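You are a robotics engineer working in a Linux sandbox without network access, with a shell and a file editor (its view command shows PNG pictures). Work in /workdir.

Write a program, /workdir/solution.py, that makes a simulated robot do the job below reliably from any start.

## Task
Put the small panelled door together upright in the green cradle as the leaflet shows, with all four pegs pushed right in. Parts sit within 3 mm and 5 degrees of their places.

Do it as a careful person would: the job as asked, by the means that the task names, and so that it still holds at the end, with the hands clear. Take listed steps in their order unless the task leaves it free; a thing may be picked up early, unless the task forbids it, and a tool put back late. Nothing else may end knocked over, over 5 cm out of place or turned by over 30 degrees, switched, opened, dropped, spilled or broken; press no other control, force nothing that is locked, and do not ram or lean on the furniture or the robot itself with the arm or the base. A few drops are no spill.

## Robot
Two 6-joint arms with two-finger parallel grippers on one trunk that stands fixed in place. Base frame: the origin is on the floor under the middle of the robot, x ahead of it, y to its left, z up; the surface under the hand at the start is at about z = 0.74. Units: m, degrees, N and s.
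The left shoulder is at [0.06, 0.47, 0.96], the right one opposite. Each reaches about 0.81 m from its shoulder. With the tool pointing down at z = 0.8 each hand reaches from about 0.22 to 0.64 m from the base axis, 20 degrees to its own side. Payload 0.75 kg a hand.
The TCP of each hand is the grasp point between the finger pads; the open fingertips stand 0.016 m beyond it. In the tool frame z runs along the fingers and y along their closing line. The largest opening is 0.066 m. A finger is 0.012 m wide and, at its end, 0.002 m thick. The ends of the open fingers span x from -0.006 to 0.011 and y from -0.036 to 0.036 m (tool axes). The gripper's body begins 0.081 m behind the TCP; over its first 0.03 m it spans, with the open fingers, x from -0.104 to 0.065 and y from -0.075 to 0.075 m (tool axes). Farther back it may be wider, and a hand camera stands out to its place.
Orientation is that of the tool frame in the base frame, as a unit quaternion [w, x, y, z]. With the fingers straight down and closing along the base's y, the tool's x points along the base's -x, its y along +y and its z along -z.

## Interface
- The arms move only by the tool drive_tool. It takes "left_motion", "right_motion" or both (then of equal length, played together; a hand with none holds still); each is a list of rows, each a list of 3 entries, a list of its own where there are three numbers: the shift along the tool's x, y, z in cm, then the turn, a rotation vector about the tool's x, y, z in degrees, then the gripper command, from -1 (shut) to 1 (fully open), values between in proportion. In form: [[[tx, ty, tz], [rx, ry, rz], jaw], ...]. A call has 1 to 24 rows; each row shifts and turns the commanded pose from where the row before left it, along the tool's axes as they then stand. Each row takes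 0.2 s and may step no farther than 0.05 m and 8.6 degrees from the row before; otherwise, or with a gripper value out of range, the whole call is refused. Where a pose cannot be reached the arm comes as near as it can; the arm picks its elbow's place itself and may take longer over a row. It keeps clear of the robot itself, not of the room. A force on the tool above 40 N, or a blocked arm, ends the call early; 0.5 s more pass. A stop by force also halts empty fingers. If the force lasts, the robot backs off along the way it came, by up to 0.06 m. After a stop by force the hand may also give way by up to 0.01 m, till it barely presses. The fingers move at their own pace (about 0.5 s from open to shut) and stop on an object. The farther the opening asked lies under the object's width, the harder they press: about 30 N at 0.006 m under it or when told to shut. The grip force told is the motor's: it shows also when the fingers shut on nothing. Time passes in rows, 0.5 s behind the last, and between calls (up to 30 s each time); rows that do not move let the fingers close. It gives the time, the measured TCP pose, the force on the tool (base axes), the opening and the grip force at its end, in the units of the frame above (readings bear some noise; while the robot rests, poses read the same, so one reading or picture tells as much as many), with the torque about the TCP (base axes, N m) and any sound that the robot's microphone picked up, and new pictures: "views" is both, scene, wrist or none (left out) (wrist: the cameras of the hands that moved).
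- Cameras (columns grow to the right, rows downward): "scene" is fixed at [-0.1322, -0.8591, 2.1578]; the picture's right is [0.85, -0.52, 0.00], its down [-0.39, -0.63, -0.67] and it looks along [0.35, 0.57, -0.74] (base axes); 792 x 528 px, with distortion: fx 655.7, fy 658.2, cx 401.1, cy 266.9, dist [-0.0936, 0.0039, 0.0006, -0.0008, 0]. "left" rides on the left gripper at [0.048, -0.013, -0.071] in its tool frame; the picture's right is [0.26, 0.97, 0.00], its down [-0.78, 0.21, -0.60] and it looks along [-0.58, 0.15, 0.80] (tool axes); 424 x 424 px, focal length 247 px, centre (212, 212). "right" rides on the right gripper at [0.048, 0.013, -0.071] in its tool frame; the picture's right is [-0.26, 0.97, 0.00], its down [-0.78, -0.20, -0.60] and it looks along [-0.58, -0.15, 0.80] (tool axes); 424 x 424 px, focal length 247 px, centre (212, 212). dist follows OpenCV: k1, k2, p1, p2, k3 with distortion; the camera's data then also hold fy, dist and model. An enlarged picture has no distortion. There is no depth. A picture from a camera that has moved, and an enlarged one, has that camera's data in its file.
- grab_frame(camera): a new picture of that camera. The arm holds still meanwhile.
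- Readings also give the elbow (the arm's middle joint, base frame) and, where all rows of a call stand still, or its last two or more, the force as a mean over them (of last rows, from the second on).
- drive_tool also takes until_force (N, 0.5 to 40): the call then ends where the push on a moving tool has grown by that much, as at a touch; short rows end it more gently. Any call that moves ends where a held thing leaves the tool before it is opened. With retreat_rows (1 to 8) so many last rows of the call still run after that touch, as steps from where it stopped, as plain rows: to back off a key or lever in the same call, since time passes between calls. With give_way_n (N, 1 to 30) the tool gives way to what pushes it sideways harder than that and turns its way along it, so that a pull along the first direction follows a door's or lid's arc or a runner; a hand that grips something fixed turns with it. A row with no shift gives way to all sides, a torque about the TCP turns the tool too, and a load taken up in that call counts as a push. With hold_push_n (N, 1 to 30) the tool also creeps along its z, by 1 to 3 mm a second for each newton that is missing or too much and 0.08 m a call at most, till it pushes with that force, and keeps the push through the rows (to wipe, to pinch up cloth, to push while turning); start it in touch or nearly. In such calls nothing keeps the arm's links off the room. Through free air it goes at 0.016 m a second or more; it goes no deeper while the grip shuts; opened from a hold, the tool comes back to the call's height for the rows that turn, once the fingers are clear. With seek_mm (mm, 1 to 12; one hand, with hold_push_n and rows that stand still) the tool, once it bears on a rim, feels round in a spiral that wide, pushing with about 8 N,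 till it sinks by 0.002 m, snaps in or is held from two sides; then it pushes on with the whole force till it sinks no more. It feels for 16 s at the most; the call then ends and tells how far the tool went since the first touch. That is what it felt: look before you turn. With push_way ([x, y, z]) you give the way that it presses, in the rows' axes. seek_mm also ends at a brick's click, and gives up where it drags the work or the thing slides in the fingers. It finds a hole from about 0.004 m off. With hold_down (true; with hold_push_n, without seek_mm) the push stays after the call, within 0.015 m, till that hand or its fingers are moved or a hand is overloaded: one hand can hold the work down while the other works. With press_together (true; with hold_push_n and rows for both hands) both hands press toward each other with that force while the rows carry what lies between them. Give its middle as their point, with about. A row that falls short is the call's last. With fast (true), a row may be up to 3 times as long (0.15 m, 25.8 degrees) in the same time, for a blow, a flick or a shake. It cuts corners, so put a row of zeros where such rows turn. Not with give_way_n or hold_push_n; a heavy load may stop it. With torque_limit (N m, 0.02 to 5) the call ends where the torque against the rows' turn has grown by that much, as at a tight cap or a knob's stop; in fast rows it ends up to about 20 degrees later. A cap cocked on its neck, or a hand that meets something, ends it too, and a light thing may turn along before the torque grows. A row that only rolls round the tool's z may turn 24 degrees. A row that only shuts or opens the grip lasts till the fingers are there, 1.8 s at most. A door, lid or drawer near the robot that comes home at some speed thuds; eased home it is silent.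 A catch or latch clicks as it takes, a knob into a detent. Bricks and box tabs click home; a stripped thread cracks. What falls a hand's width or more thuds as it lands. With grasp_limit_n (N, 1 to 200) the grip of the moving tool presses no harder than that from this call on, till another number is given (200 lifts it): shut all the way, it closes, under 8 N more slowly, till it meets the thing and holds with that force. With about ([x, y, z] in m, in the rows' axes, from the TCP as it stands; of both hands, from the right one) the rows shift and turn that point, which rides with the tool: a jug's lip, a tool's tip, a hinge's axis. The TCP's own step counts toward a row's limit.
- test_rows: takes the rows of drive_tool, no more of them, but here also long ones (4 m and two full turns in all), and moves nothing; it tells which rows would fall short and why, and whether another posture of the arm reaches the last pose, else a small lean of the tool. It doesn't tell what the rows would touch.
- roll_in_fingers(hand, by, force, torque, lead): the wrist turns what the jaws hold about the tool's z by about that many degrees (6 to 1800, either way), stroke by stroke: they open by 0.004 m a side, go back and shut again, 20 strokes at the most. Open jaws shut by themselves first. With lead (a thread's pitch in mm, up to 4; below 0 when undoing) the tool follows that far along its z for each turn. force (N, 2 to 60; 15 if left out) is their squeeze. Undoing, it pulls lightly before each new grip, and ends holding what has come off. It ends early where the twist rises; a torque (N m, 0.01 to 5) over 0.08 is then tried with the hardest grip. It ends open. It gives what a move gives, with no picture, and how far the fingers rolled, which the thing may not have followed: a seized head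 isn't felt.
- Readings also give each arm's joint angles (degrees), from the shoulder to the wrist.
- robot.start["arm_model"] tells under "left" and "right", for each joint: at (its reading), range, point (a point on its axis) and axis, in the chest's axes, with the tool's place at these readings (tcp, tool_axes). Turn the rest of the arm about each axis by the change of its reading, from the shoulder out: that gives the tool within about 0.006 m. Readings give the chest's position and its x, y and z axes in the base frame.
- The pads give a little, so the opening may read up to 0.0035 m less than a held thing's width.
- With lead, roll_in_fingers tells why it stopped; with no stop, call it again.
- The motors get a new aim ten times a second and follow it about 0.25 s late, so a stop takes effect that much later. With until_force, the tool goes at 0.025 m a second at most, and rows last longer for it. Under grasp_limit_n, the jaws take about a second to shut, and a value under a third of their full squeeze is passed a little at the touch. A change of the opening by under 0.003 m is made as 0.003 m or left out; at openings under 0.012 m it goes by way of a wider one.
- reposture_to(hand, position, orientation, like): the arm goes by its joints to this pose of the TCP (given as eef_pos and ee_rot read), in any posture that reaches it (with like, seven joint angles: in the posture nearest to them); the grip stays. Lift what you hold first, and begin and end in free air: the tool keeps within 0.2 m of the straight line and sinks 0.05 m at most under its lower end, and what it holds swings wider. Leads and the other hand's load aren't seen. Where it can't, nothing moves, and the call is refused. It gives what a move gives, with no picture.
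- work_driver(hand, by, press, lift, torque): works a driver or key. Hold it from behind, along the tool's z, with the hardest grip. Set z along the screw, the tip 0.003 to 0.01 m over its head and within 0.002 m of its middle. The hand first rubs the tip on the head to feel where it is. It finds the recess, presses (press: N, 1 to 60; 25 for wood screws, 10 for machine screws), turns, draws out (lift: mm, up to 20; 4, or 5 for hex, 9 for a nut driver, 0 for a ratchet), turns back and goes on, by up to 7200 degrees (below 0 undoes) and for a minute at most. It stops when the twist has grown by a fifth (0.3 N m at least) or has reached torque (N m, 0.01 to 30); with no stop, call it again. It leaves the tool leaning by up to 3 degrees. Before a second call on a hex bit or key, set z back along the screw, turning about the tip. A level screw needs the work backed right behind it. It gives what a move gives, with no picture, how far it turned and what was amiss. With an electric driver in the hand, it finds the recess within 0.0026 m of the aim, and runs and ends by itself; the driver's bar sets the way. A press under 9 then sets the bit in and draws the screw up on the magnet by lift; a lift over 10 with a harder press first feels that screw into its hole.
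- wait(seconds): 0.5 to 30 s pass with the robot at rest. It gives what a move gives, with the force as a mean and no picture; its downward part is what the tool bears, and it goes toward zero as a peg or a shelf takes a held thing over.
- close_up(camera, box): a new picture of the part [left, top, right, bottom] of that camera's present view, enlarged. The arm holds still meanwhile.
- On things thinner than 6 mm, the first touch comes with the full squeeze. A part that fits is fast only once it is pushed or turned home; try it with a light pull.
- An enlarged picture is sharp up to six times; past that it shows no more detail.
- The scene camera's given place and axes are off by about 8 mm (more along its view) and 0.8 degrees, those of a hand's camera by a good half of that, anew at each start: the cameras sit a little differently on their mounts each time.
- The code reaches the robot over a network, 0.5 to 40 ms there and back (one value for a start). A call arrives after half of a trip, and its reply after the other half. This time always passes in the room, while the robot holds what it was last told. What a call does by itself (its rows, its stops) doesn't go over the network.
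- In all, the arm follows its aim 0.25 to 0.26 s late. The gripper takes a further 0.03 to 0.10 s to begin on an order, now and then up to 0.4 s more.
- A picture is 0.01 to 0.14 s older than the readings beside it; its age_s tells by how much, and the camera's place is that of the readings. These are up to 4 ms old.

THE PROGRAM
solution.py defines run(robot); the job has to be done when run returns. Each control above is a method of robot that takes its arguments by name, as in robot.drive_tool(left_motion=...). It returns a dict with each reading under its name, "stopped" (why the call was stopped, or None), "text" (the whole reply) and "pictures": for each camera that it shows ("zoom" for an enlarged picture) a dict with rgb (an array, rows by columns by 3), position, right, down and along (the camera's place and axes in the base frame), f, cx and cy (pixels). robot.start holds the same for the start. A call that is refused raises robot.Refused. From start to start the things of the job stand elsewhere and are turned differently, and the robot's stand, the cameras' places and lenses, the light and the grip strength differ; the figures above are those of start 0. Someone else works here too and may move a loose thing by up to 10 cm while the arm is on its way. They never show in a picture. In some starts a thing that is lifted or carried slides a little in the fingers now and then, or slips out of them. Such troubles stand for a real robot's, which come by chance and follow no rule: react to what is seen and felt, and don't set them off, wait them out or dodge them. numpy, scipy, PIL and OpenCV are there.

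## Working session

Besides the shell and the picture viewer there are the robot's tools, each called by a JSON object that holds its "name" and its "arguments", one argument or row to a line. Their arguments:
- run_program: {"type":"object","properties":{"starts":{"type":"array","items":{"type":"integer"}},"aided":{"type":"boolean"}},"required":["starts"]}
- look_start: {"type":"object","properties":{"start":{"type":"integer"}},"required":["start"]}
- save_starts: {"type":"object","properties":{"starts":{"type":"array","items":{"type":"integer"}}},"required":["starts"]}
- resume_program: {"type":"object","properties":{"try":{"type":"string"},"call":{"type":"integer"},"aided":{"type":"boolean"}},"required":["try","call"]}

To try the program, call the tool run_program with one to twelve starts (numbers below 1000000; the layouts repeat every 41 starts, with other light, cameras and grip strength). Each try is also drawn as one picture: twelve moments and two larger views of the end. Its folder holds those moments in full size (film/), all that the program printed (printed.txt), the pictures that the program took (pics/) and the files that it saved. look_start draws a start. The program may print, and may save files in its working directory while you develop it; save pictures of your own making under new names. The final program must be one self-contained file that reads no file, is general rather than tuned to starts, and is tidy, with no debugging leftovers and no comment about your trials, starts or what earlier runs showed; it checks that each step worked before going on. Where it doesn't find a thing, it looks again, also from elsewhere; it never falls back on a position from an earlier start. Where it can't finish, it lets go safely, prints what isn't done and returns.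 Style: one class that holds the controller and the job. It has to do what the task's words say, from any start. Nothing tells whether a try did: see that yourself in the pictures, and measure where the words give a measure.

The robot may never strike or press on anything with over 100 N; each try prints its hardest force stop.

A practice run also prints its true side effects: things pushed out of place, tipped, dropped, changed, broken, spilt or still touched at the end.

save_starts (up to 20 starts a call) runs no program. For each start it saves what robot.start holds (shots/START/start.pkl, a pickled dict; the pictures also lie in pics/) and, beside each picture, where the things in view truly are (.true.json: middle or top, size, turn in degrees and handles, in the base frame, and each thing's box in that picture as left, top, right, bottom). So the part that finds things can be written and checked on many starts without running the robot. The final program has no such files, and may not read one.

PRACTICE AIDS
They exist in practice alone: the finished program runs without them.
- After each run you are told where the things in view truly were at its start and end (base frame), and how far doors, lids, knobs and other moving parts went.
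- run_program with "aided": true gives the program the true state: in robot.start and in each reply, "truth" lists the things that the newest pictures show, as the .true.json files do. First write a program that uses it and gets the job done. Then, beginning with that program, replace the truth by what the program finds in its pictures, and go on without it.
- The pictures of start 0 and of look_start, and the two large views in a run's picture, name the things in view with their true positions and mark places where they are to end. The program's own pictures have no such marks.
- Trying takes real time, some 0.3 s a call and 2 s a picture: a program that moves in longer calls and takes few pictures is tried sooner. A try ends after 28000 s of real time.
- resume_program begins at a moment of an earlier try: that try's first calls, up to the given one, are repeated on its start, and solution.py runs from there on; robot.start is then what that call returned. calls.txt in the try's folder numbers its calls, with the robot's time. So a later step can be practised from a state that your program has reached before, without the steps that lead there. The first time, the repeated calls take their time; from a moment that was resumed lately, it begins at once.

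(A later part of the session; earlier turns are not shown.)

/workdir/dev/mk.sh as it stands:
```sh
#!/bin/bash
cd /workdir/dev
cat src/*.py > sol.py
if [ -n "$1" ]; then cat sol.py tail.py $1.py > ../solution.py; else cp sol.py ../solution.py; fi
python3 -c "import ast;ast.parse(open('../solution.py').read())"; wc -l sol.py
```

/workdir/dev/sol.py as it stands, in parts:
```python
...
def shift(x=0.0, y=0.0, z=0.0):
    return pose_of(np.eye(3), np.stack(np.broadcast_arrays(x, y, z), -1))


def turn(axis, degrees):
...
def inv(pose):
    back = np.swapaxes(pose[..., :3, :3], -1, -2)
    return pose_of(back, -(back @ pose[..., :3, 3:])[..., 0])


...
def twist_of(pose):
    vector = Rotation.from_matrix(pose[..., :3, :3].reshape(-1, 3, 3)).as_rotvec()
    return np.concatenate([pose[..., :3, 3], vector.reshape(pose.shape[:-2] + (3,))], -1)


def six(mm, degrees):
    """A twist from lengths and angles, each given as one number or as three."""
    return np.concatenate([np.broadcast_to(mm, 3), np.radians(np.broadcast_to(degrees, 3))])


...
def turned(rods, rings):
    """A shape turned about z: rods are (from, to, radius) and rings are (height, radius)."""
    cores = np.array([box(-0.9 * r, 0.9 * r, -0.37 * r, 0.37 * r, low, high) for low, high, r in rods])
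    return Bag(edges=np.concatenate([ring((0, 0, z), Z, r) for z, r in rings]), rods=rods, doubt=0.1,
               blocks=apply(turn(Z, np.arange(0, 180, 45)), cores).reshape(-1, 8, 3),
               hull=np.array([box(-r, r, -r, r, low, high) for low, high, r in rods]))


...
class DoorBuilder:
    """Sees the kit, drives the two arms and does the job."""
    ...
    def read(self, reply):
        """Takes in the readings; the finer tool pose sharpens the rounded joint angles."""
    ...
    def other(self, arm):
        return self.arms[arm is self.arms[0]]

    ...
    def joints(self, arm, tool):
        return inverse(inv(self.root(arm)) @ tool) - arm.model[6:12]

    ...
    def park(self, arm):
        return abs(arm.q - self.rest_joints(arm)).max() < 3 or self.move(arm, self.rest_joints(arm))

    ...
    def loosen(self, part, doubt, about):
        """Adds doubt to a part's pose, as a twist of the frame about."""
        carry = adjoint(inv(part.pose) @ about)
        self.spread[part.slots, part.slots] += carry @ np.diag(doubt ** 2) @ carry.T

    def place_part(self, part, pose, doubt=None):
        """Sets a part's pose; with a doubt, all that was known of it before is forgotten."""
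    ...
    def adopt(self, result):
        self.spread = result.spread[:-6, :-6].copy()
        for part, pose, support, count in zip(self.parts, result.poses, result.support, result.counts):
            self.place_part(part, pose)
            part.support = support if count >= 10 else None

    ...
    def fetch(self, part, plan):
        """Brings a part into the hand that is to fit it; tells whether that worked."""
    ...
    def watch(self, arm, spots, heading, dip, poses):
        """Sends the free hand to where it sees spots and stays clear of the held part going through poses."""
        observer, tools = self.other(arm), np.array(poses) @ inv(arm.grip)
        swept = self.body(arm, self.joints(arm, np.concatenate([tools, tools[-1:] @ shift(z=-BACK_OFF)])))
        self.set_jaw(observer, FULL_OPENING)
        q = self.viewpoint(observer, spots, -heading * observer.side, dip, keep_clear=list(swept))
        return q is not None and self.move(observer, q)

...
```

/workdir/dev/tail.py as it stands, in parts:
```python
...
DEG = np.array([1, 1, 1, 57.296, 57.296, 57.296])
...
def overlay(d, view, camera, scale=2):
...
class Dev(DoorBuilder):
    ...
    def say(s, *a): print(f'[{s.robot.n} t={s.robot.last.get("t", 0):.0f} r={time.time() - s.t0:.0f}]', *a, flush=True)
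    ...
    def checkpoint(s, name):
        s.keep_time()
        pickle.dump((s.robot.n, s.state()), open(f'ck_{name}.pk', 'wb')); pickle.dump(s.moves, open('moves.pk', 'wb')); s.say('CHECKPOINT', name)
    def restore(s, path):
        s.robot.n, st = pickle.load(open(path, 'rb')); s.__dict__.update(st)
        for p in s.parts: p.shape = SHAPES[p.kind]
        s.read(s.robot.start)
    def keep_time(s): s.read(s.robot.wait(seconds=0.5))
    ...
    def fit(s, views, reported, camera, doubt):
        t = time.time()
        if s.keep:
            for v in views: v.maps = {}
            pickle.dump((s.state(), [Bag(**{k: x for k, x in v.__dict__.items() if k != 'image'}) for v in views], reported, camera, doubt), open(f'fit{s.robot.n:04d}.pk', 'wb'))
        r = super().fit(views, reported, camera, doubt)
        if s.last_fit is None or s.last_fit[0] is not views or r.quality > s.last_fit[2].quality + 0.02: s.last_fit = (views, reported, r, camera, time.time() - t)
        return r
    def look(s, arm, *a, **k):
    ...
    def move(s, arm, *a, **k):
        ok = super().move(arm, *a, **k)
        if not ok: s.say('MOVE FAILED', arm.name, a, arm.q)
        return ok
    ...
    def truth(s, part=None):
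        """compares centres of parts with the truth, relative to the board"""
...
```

```bash
cd /workdir; ls runs/015_start0/pics | head -80; ls start0/pics; ls shots/0 shots/0/pics
```

```text
067_left.json
067_left.png
090_right.json
090_right.png
091_zoom.json
091_zoom.png
092_zoom.json
092_zoom.png
098_right.json
098_right.png
099_zoom.json
099_zoom.png
100_zoom.json
100_zoom.png
108_right.json
108_right.png
109_zoom.json
109_zoom.png
110_zoom.json
110_zoom.png
114_right.json
114_right.png
115_zoom.json
115_zoom.png
126_left.json
126_left.png
147_right.json
147_right.png
148_zoom.json
148_zoom.png
152_right.json
152_right.png
153_zoom.json
153_zoom.png
160_right.json
160_right.png
161_zoom.json
161_zoom.png
165_right.json
165_right.png
166_zoom.json
166_zoom.png
172_left.json
172_left.png
190_right.json
190_right.png
191_zoom.json
191_zoom.png
194_right.json
194_right.png
195_zoom.json
195_zoom.png
209_right.json
209_right.png
210_zoom.json
210_zoom.png
213_right.json
213_right.png
214_zoom.json
214_zoom.png
000_left.json
000_left.png
000_right.json
000_right.png
000_scene.json
000_scene.png
shots/0:
pics
start.pkl

shots/0/pics:
000_left.json
000_left.png
000_left.true.json
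000_right.json
000_right.png
000_right.true.json
000_scene.json
000_scene.png
000_scene.true.json
```

View /workdir/start0/pics/000_scene.png

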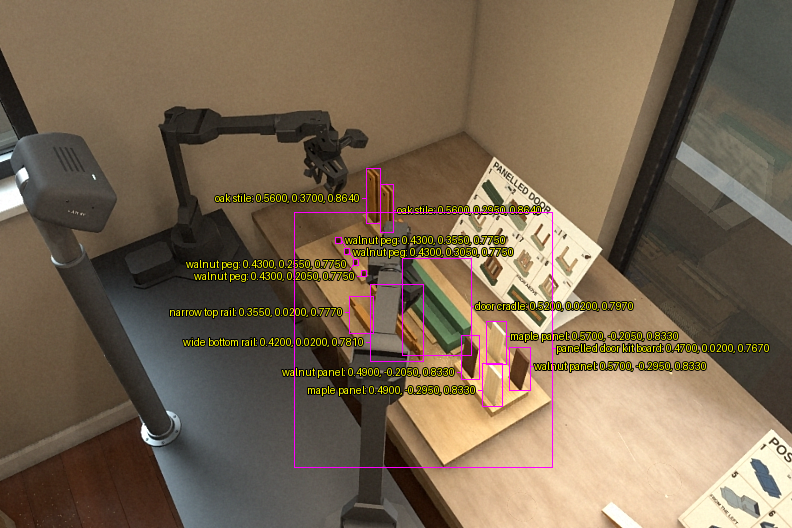

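View /workdir/runs/015_start0/L0136.jpg

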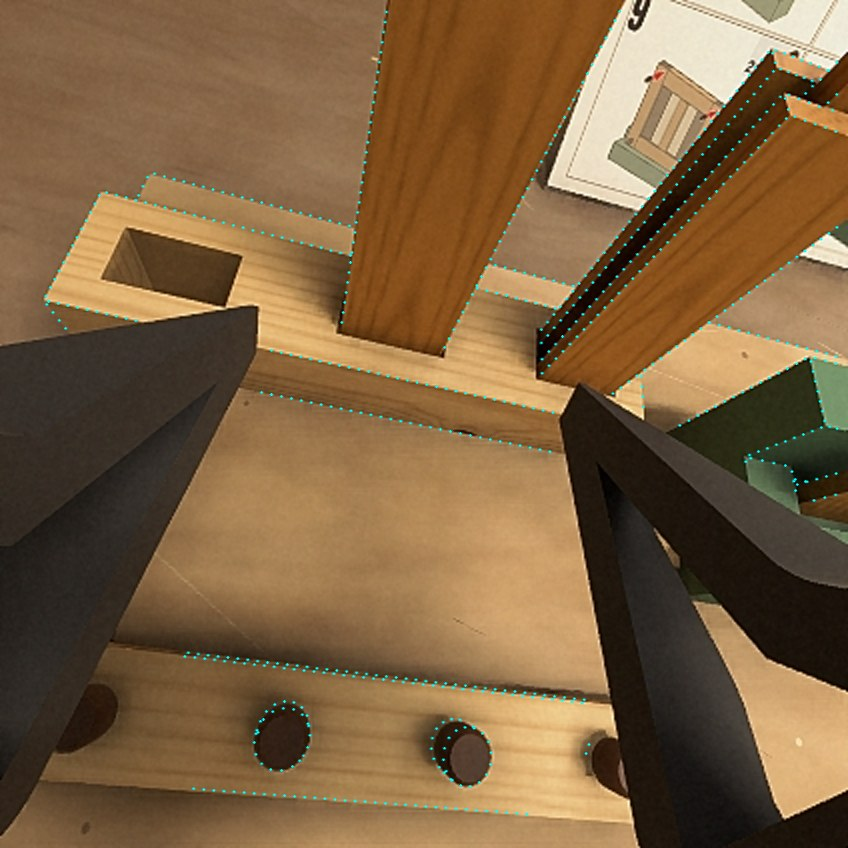

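```bash
cd /workdir/dev; cat > x6.py <<'E'

def run(robot):
    d = Dev(robot); d.restore('/workdir/runs/015_start0/ck_2.pk')
    P = d.parts; rail = P[2]
    for arm in d.arms: d.park(arm)
    step = Bag(part=P[14], seat=lambda: shift(6, -107, 58) @ turn(Y, -90), way=[shift(z=30), shift(z=19), np.eye(4)], releases=(4, 7), width=None, side=-1)
    part = step.part
    plan = d.plan(part, step)
    d.keep = True
    d.fetch(part, plan); arm = part.arm; obs = d.other(arm)
    d.move(arm, d.joints(arm, step.seat() @ step.way[0] @ inv(arm.grip)))
    for heading, dip in ((85, 15), (70, 50)):
        spots = [(-28, -107, 58)]
        d.watch(arm, spots, heading, dip, step.seat() @ np.array(step.way))
        d.look(obs, spots, 60, focus=part)
        d.say(d.truth(part))
    d.checkpoint('peg')
    d.keep_time()
E
./mk.sh x6
```

```text
1280 sol.py
```

{"name": "resume_program", "arguments": {
  "try": "015_start0",
  "call": 175,
  "aided": true
}}

```text
start 0: the program ran to its end; ended at 553 s after 32 calls; force stops 0; side effects: pd peg3 is still touched; picture: runs/016_start0/film.png
truly, at the start (base frame, m): wide bottom rail middle [0.42, 0.02, 0.781], turned -90.0 degrees; narrow top rail middle [0.355, 0.02, 0.777], turned -90.0 degrees; oak stile middle [0.56, 0.37, 0.864], turned -90.0 degrees; oak stile middle [0.56, 0.295, 0.864], turned -90.0 degrees; oak muntin middle [0.56, 0.225, 0.832], turned -90.0 degrees; walnut panel middle [0.49, -0.205, 0.833], turned -90.0 degrees; maple panel middle [0.49, -0.295, 0.833], turned -90.0 degrees; maple panel middle [0.57, -0.205, 0.833], turned -90.0 degrees; walnut panel middle [0.57, -0.295, 0.833], turned -90.0 degrees; walnut peg middle [0.43, 0.355, 0.775], turned -90.0 degrees;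 walnut peg middle [0.43, 0.305, 0.775], turned -90.0 degrees; walnut peg middle [0.43, 0.255, 0.775], turned -90.0 degrees; walnut peg middle [0.43, 0.205, 0.775], turned -90.0 degrees; door cradle middle [0.52, 0.02, 0.797], turned -90.0 degrees; panelled door kit board middle [0.47, 0.02, 0.767], turned -90.0 degrees
truly, at the end (base frame, m): wide bottom rail middle [0.521, 0.019, 0.817], turned -90.0 degrees; narrow top rail middle [0.355, 0.02, 0.777], turned -90.0 degrees; oak stile middle [0.52, -0.087, 0.9], turned -90.0 degrees; oak stile middle [0.521, 0.127, 0.9], turned -90.0 degrees; oak muntin middle [0.56, 0.225, 0.832], turned -90.0 degrees; walnut panel middle [0.49, -0.205, 0.833], turned -90.0 degrees; maple panel middle [0.49, -0.295, 0.833], turned -90.0 degrees; maple panel middle [0.57, -0.205, 0.833], turned -90.0 degrees; walnut panel middle [0.57, -0.295, 0.833], turned -90.0 degrees; walnut peg middle [0.43, 0.355, 0.775], turned -90.0 degrees; walnut peg middle [0.43, 0.305, 0.775], turned -90.0 degrees; walnut peg middle [0.43, 0.255, 0.775], turned -90.0 degrees; walnut peg middle [0.481, -0.086, 0.821], turned 91.0 degrees; door cradle middle [0.521, 0.02, 0.797], turned -90.0 degrees; panelled door kit board middle [0.47, 0.02, 0.767], turned -90.0 degrees; panelled door leaflet middle [0.817, 0.009, 0.873], turned -88.0 degrees
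[181 t=481 r=21] plan peg cost 4.4 lift 4.0 dt=2.5 [('left', np.int64(14), array([-2., -1., 23.]), array([ 0.54,  0.45, -0.71]))] None
[185 t=492 r=33] look left True q=0.77 dt=2.6 cam [ 0.5  -1.32 -0.14 -0.3  -0.2  -0.03] weak {'bottom rail2': 0.09, 'muntin6': 0.55} 
        focus 0.63 [ 0.01  0.   -0.01 -0.03 -0.04  0.  ] sd [0.17 0.18 0.09 0.38 0.38 0.5 ]
[191 t=507 r=46] take left peg True support 0.631578947368421 opening 12.5 [ 0.05 -0.   -0.26  0.    0.12 -0.  ]
[200 t=535 r=82] look right True q=0.72 dt=4.5 cam [ 0.34 -0.47  0.43 -0.19 -0.01 -0.1 ] weak {'bottom rail2': 0.49, 'muntin6': 0.32} 
        focus 0.64 [-2.44  1.07  1.49  0.06 -0.88  0.51] sd [0.24 0.7  0.13 0.52 0.37 2.1 ]
[200 t=535 r=82] peg true [ -39. -106.   62.] yaw 91.0 tilt 90 est-true [-2.95  0.12 -0.56] rot [  0.38 -91.02   0.49]
[205 t=548 r=98] look right True q=0.78 dt=3.4 cam [-0.16  0.46 -0.29  0.    0.15 -0.14] weak {'peg14': 0.42} 
        focus 0.42 [ 0.11 -0.02 -0.12  0.27  0.17 -0.79] sd [0.13 0.14 0.06 0.38 0.33 2.08]
[205 t=548 r=98] peg true [ -39. -106.   62.] yaw 91.0 tilt 90 est-true [-2.85  0.32 -0.31] rot [ -0.05 -90.86  -0.33]
[206 t=552 r=100] CHECKPOINT peg
```

```bash
cd /workdir; ls runs/016_start0 runs/016_start0/pics; python3 - <<'E'
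from PIL import Image
a=Image.open('/workdir/runs/016_start0/L0200.jpg'); b=Image.open('/workdir/runs/016_start0/L0205.jpg')
im=Image.new('RGB',(a.width,a.height*2)); im.paste(a,(0,0)); im.paste(b,(0,a.height)); im.save('/workdir/m.png')
E
```

```text
runs/016_start0:
L0185.jpg
L0200.jpg
L0205.jpg
calls.txt
ck_peg.pk
film
film.png
fit0185.pk
fit0200.pk
fit0205.pk
moves.pk
pics
printed.txt
solution.py

runs/016_start0/pics:
228_left.json
228_left.png
243_right.json
243_right.png
244_zoom.json
244_zoom.png
249_right.json
249_right.png
250_zoom.json
250_zoom.png
```

View /workdir/m.png

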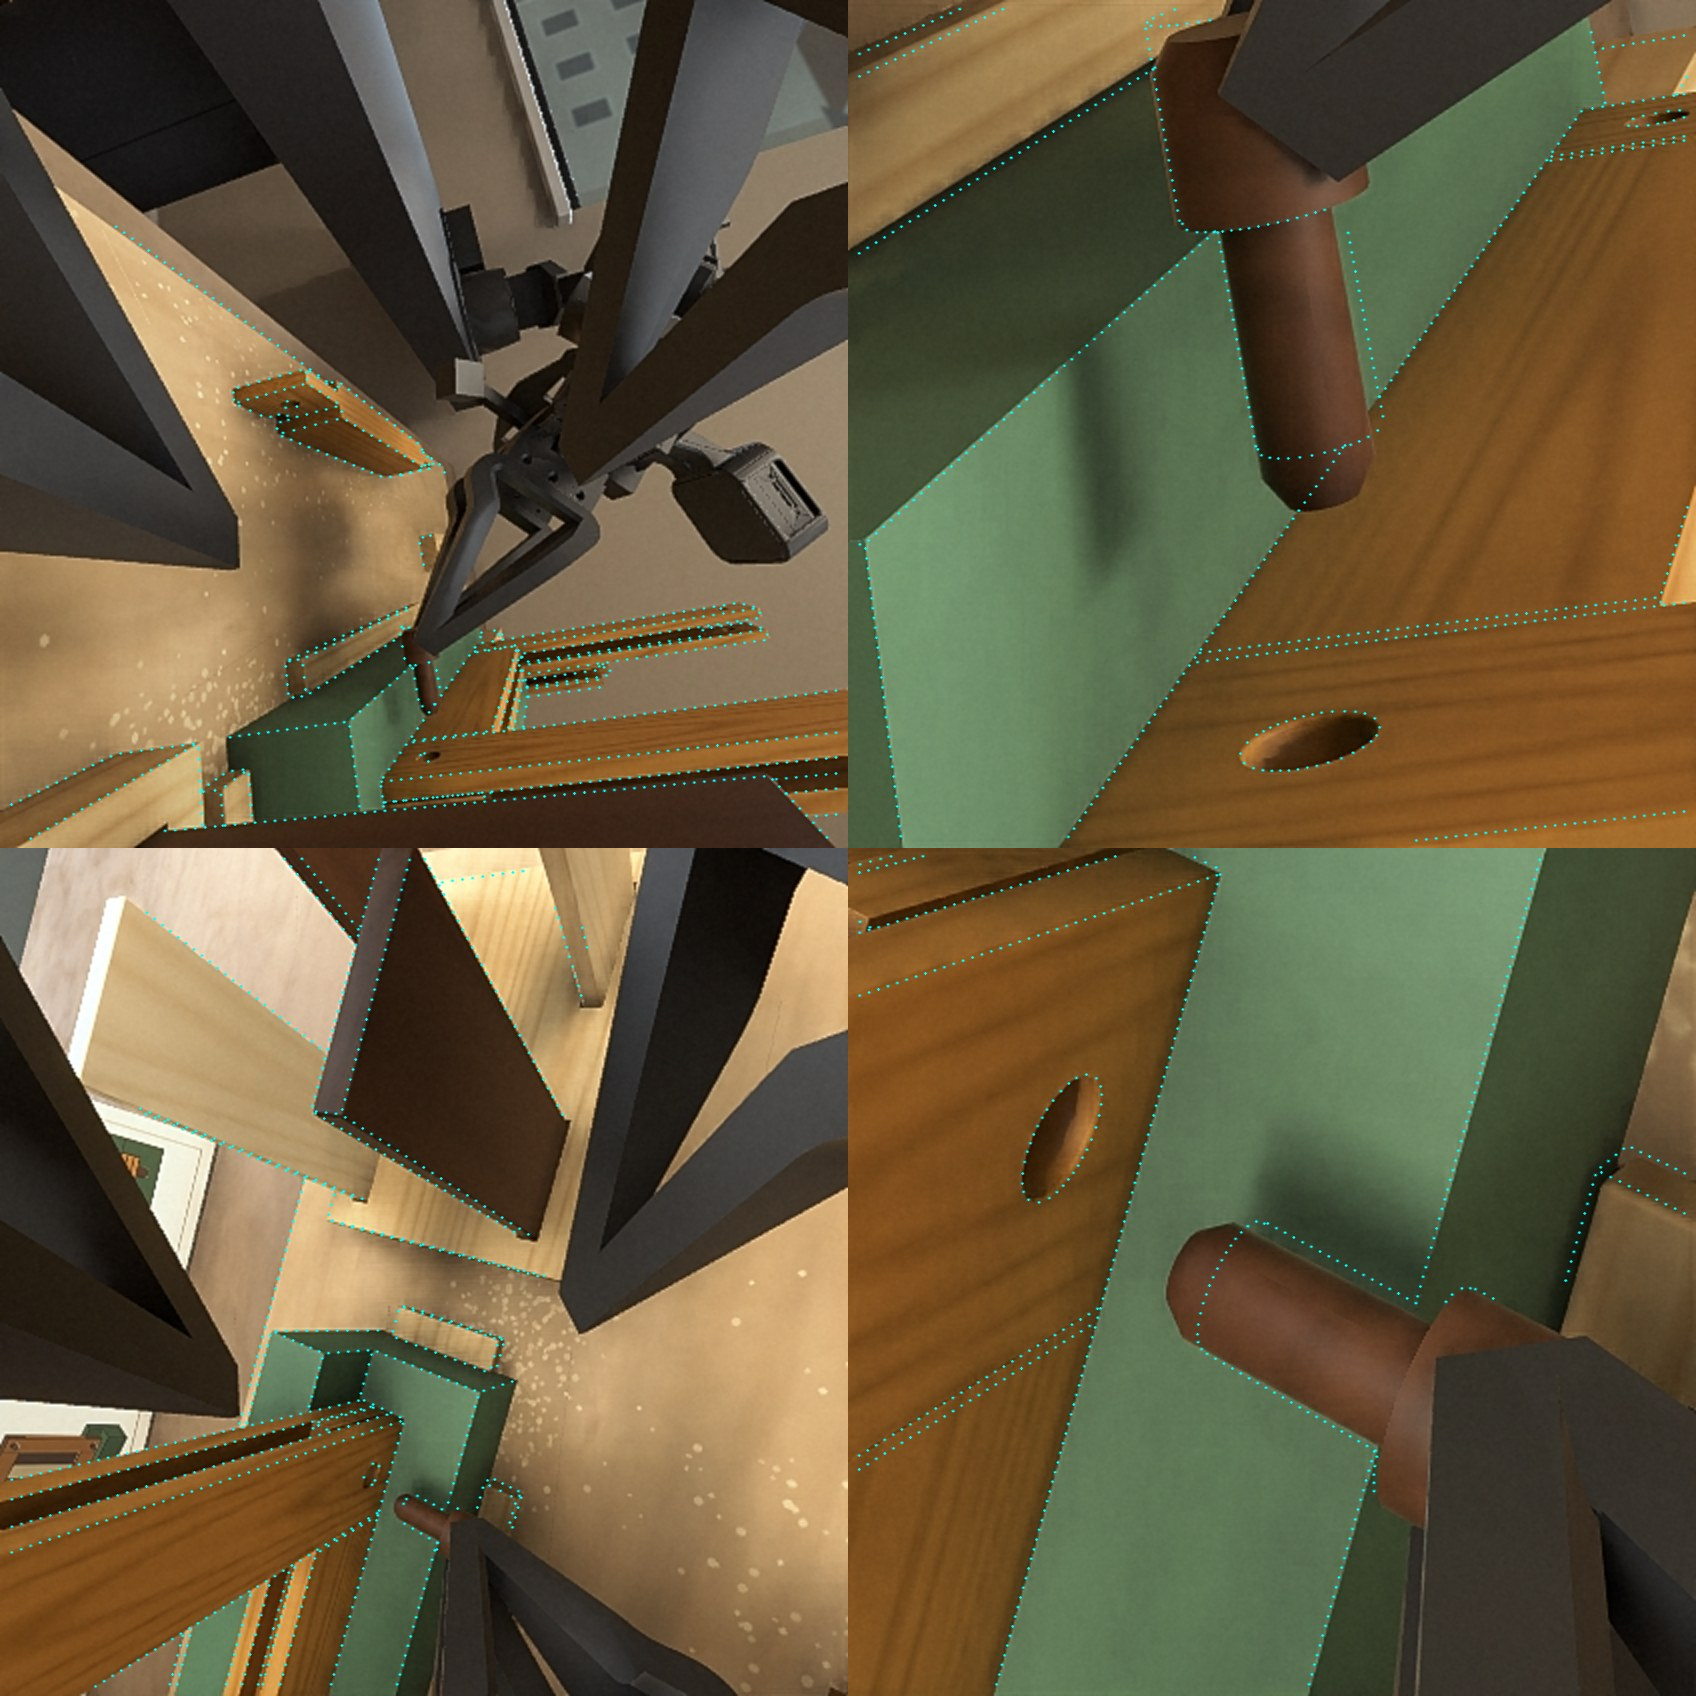

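```bash
cd /workdir/dev; cat t_fit.py; cat > t_peg.py <<'E'
import sys
exec(open('/workdir/dev/sol.py').read()); exec(open('/workdir/dev/tail.py').read())
st = pickle.load(open('/workdir/shots/0/start.pkl', 'rb'))
def load(path):
    state, views, reported, camera, doubt = pickle.load(open(path, 'rb'))
    d = DoorBuilder(Bag(start=st)); d.__dict__.update(state)
    for v in views: v.image = cv2.GaussianBlur(np.log(v.rgb.astype(np.float32) + 20), (0, 0), 0.7); v.maps = {}
    return d, views, reported, camera, doubt
def peg(p):
    rs, rt, zc, zh, rh, zt, rtop = p
    return turned([(zc, zh, rs), (zh, zt, rh)], [(0, rt), (zc, rs), (zh, rh), (zt, rh), (31, rtop)])
if __name__ == '__main__':
    ims = []
    for n in ('0200', '0205'):
        d, views, reported, camera, doubt = load(f'/workdir/runs/016_start0/fit{n}.pk')
        for p in d.parts:
            if p.kind == 'peg': p.shape = peg(eval(sys.argv[1]))
        d.loosen(d.parts[14], six(1.2, 1), d.parts[14].pose)
        d.place_part(d.parts[14], shift(-23.5, -106, 62) @ turn(Y, -90))
        r = d.fit(views, reported, camera, doubt); d.adopt(r)
        print(r.quality, r.support[14], twist_of(d.parts[14].pose) * DEG)
        v = views[1]; ims.append(overlay(d, v, r.poses[-1] @ inv(reported) @ v.reported, 2))
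    Image.fromarray(np.hstack(ims)).save('/workdir/m.png')
E
python3 t_peg.py "(4.0,2.4,2,19,7,30,6)"
```

```text
import sys, glob
exec(open('/workdir/dev/sol.py').read()); exec(open('/workdir/dev/tail.py').read())
def load(path):
    st, views, reported, camera, doubt = pickle.load(open(path, 'rb'))
    d = DoorBuilder.__new__(DoorBuilder); d.__dict__.update(st)
    for p in d.parts: p.shape = SHAPES[p.kind]
    for v in views: v.image = cv2.GaussianBlur(np.log(v.rgb.astype(np.float32) + 20), (0, 0), 0.7)
    return d, views, reported, camera, doubt
if __name__ == '__main__':
    for f in ('0007', '0030'):
        d, views, reported, camera, doubt = load(f'/workdir/runs/010_start0/fit{f}.pk')
        print(f, np.sqrt(np.diag(doubt)) * DEG)
        for k in range(8):
            t = time.time(); r = d.fit(views, reported, camera, doubt)
            print(f'{r.quality:.2f}', twist_of(inv(camera) @ r.poses[-1]) * DEG, f'{time.time() - t:.1f}s', r.support.round(1))
0.7642069550466497 0.9444444444444444 [ -23.73 -105.67   61.09    0.52  -89.65    0.33]
0.7833969465648855 0.9012345679012346 [ -23.84 -105.37   61.9     0.74  -89.92    0.86]
```

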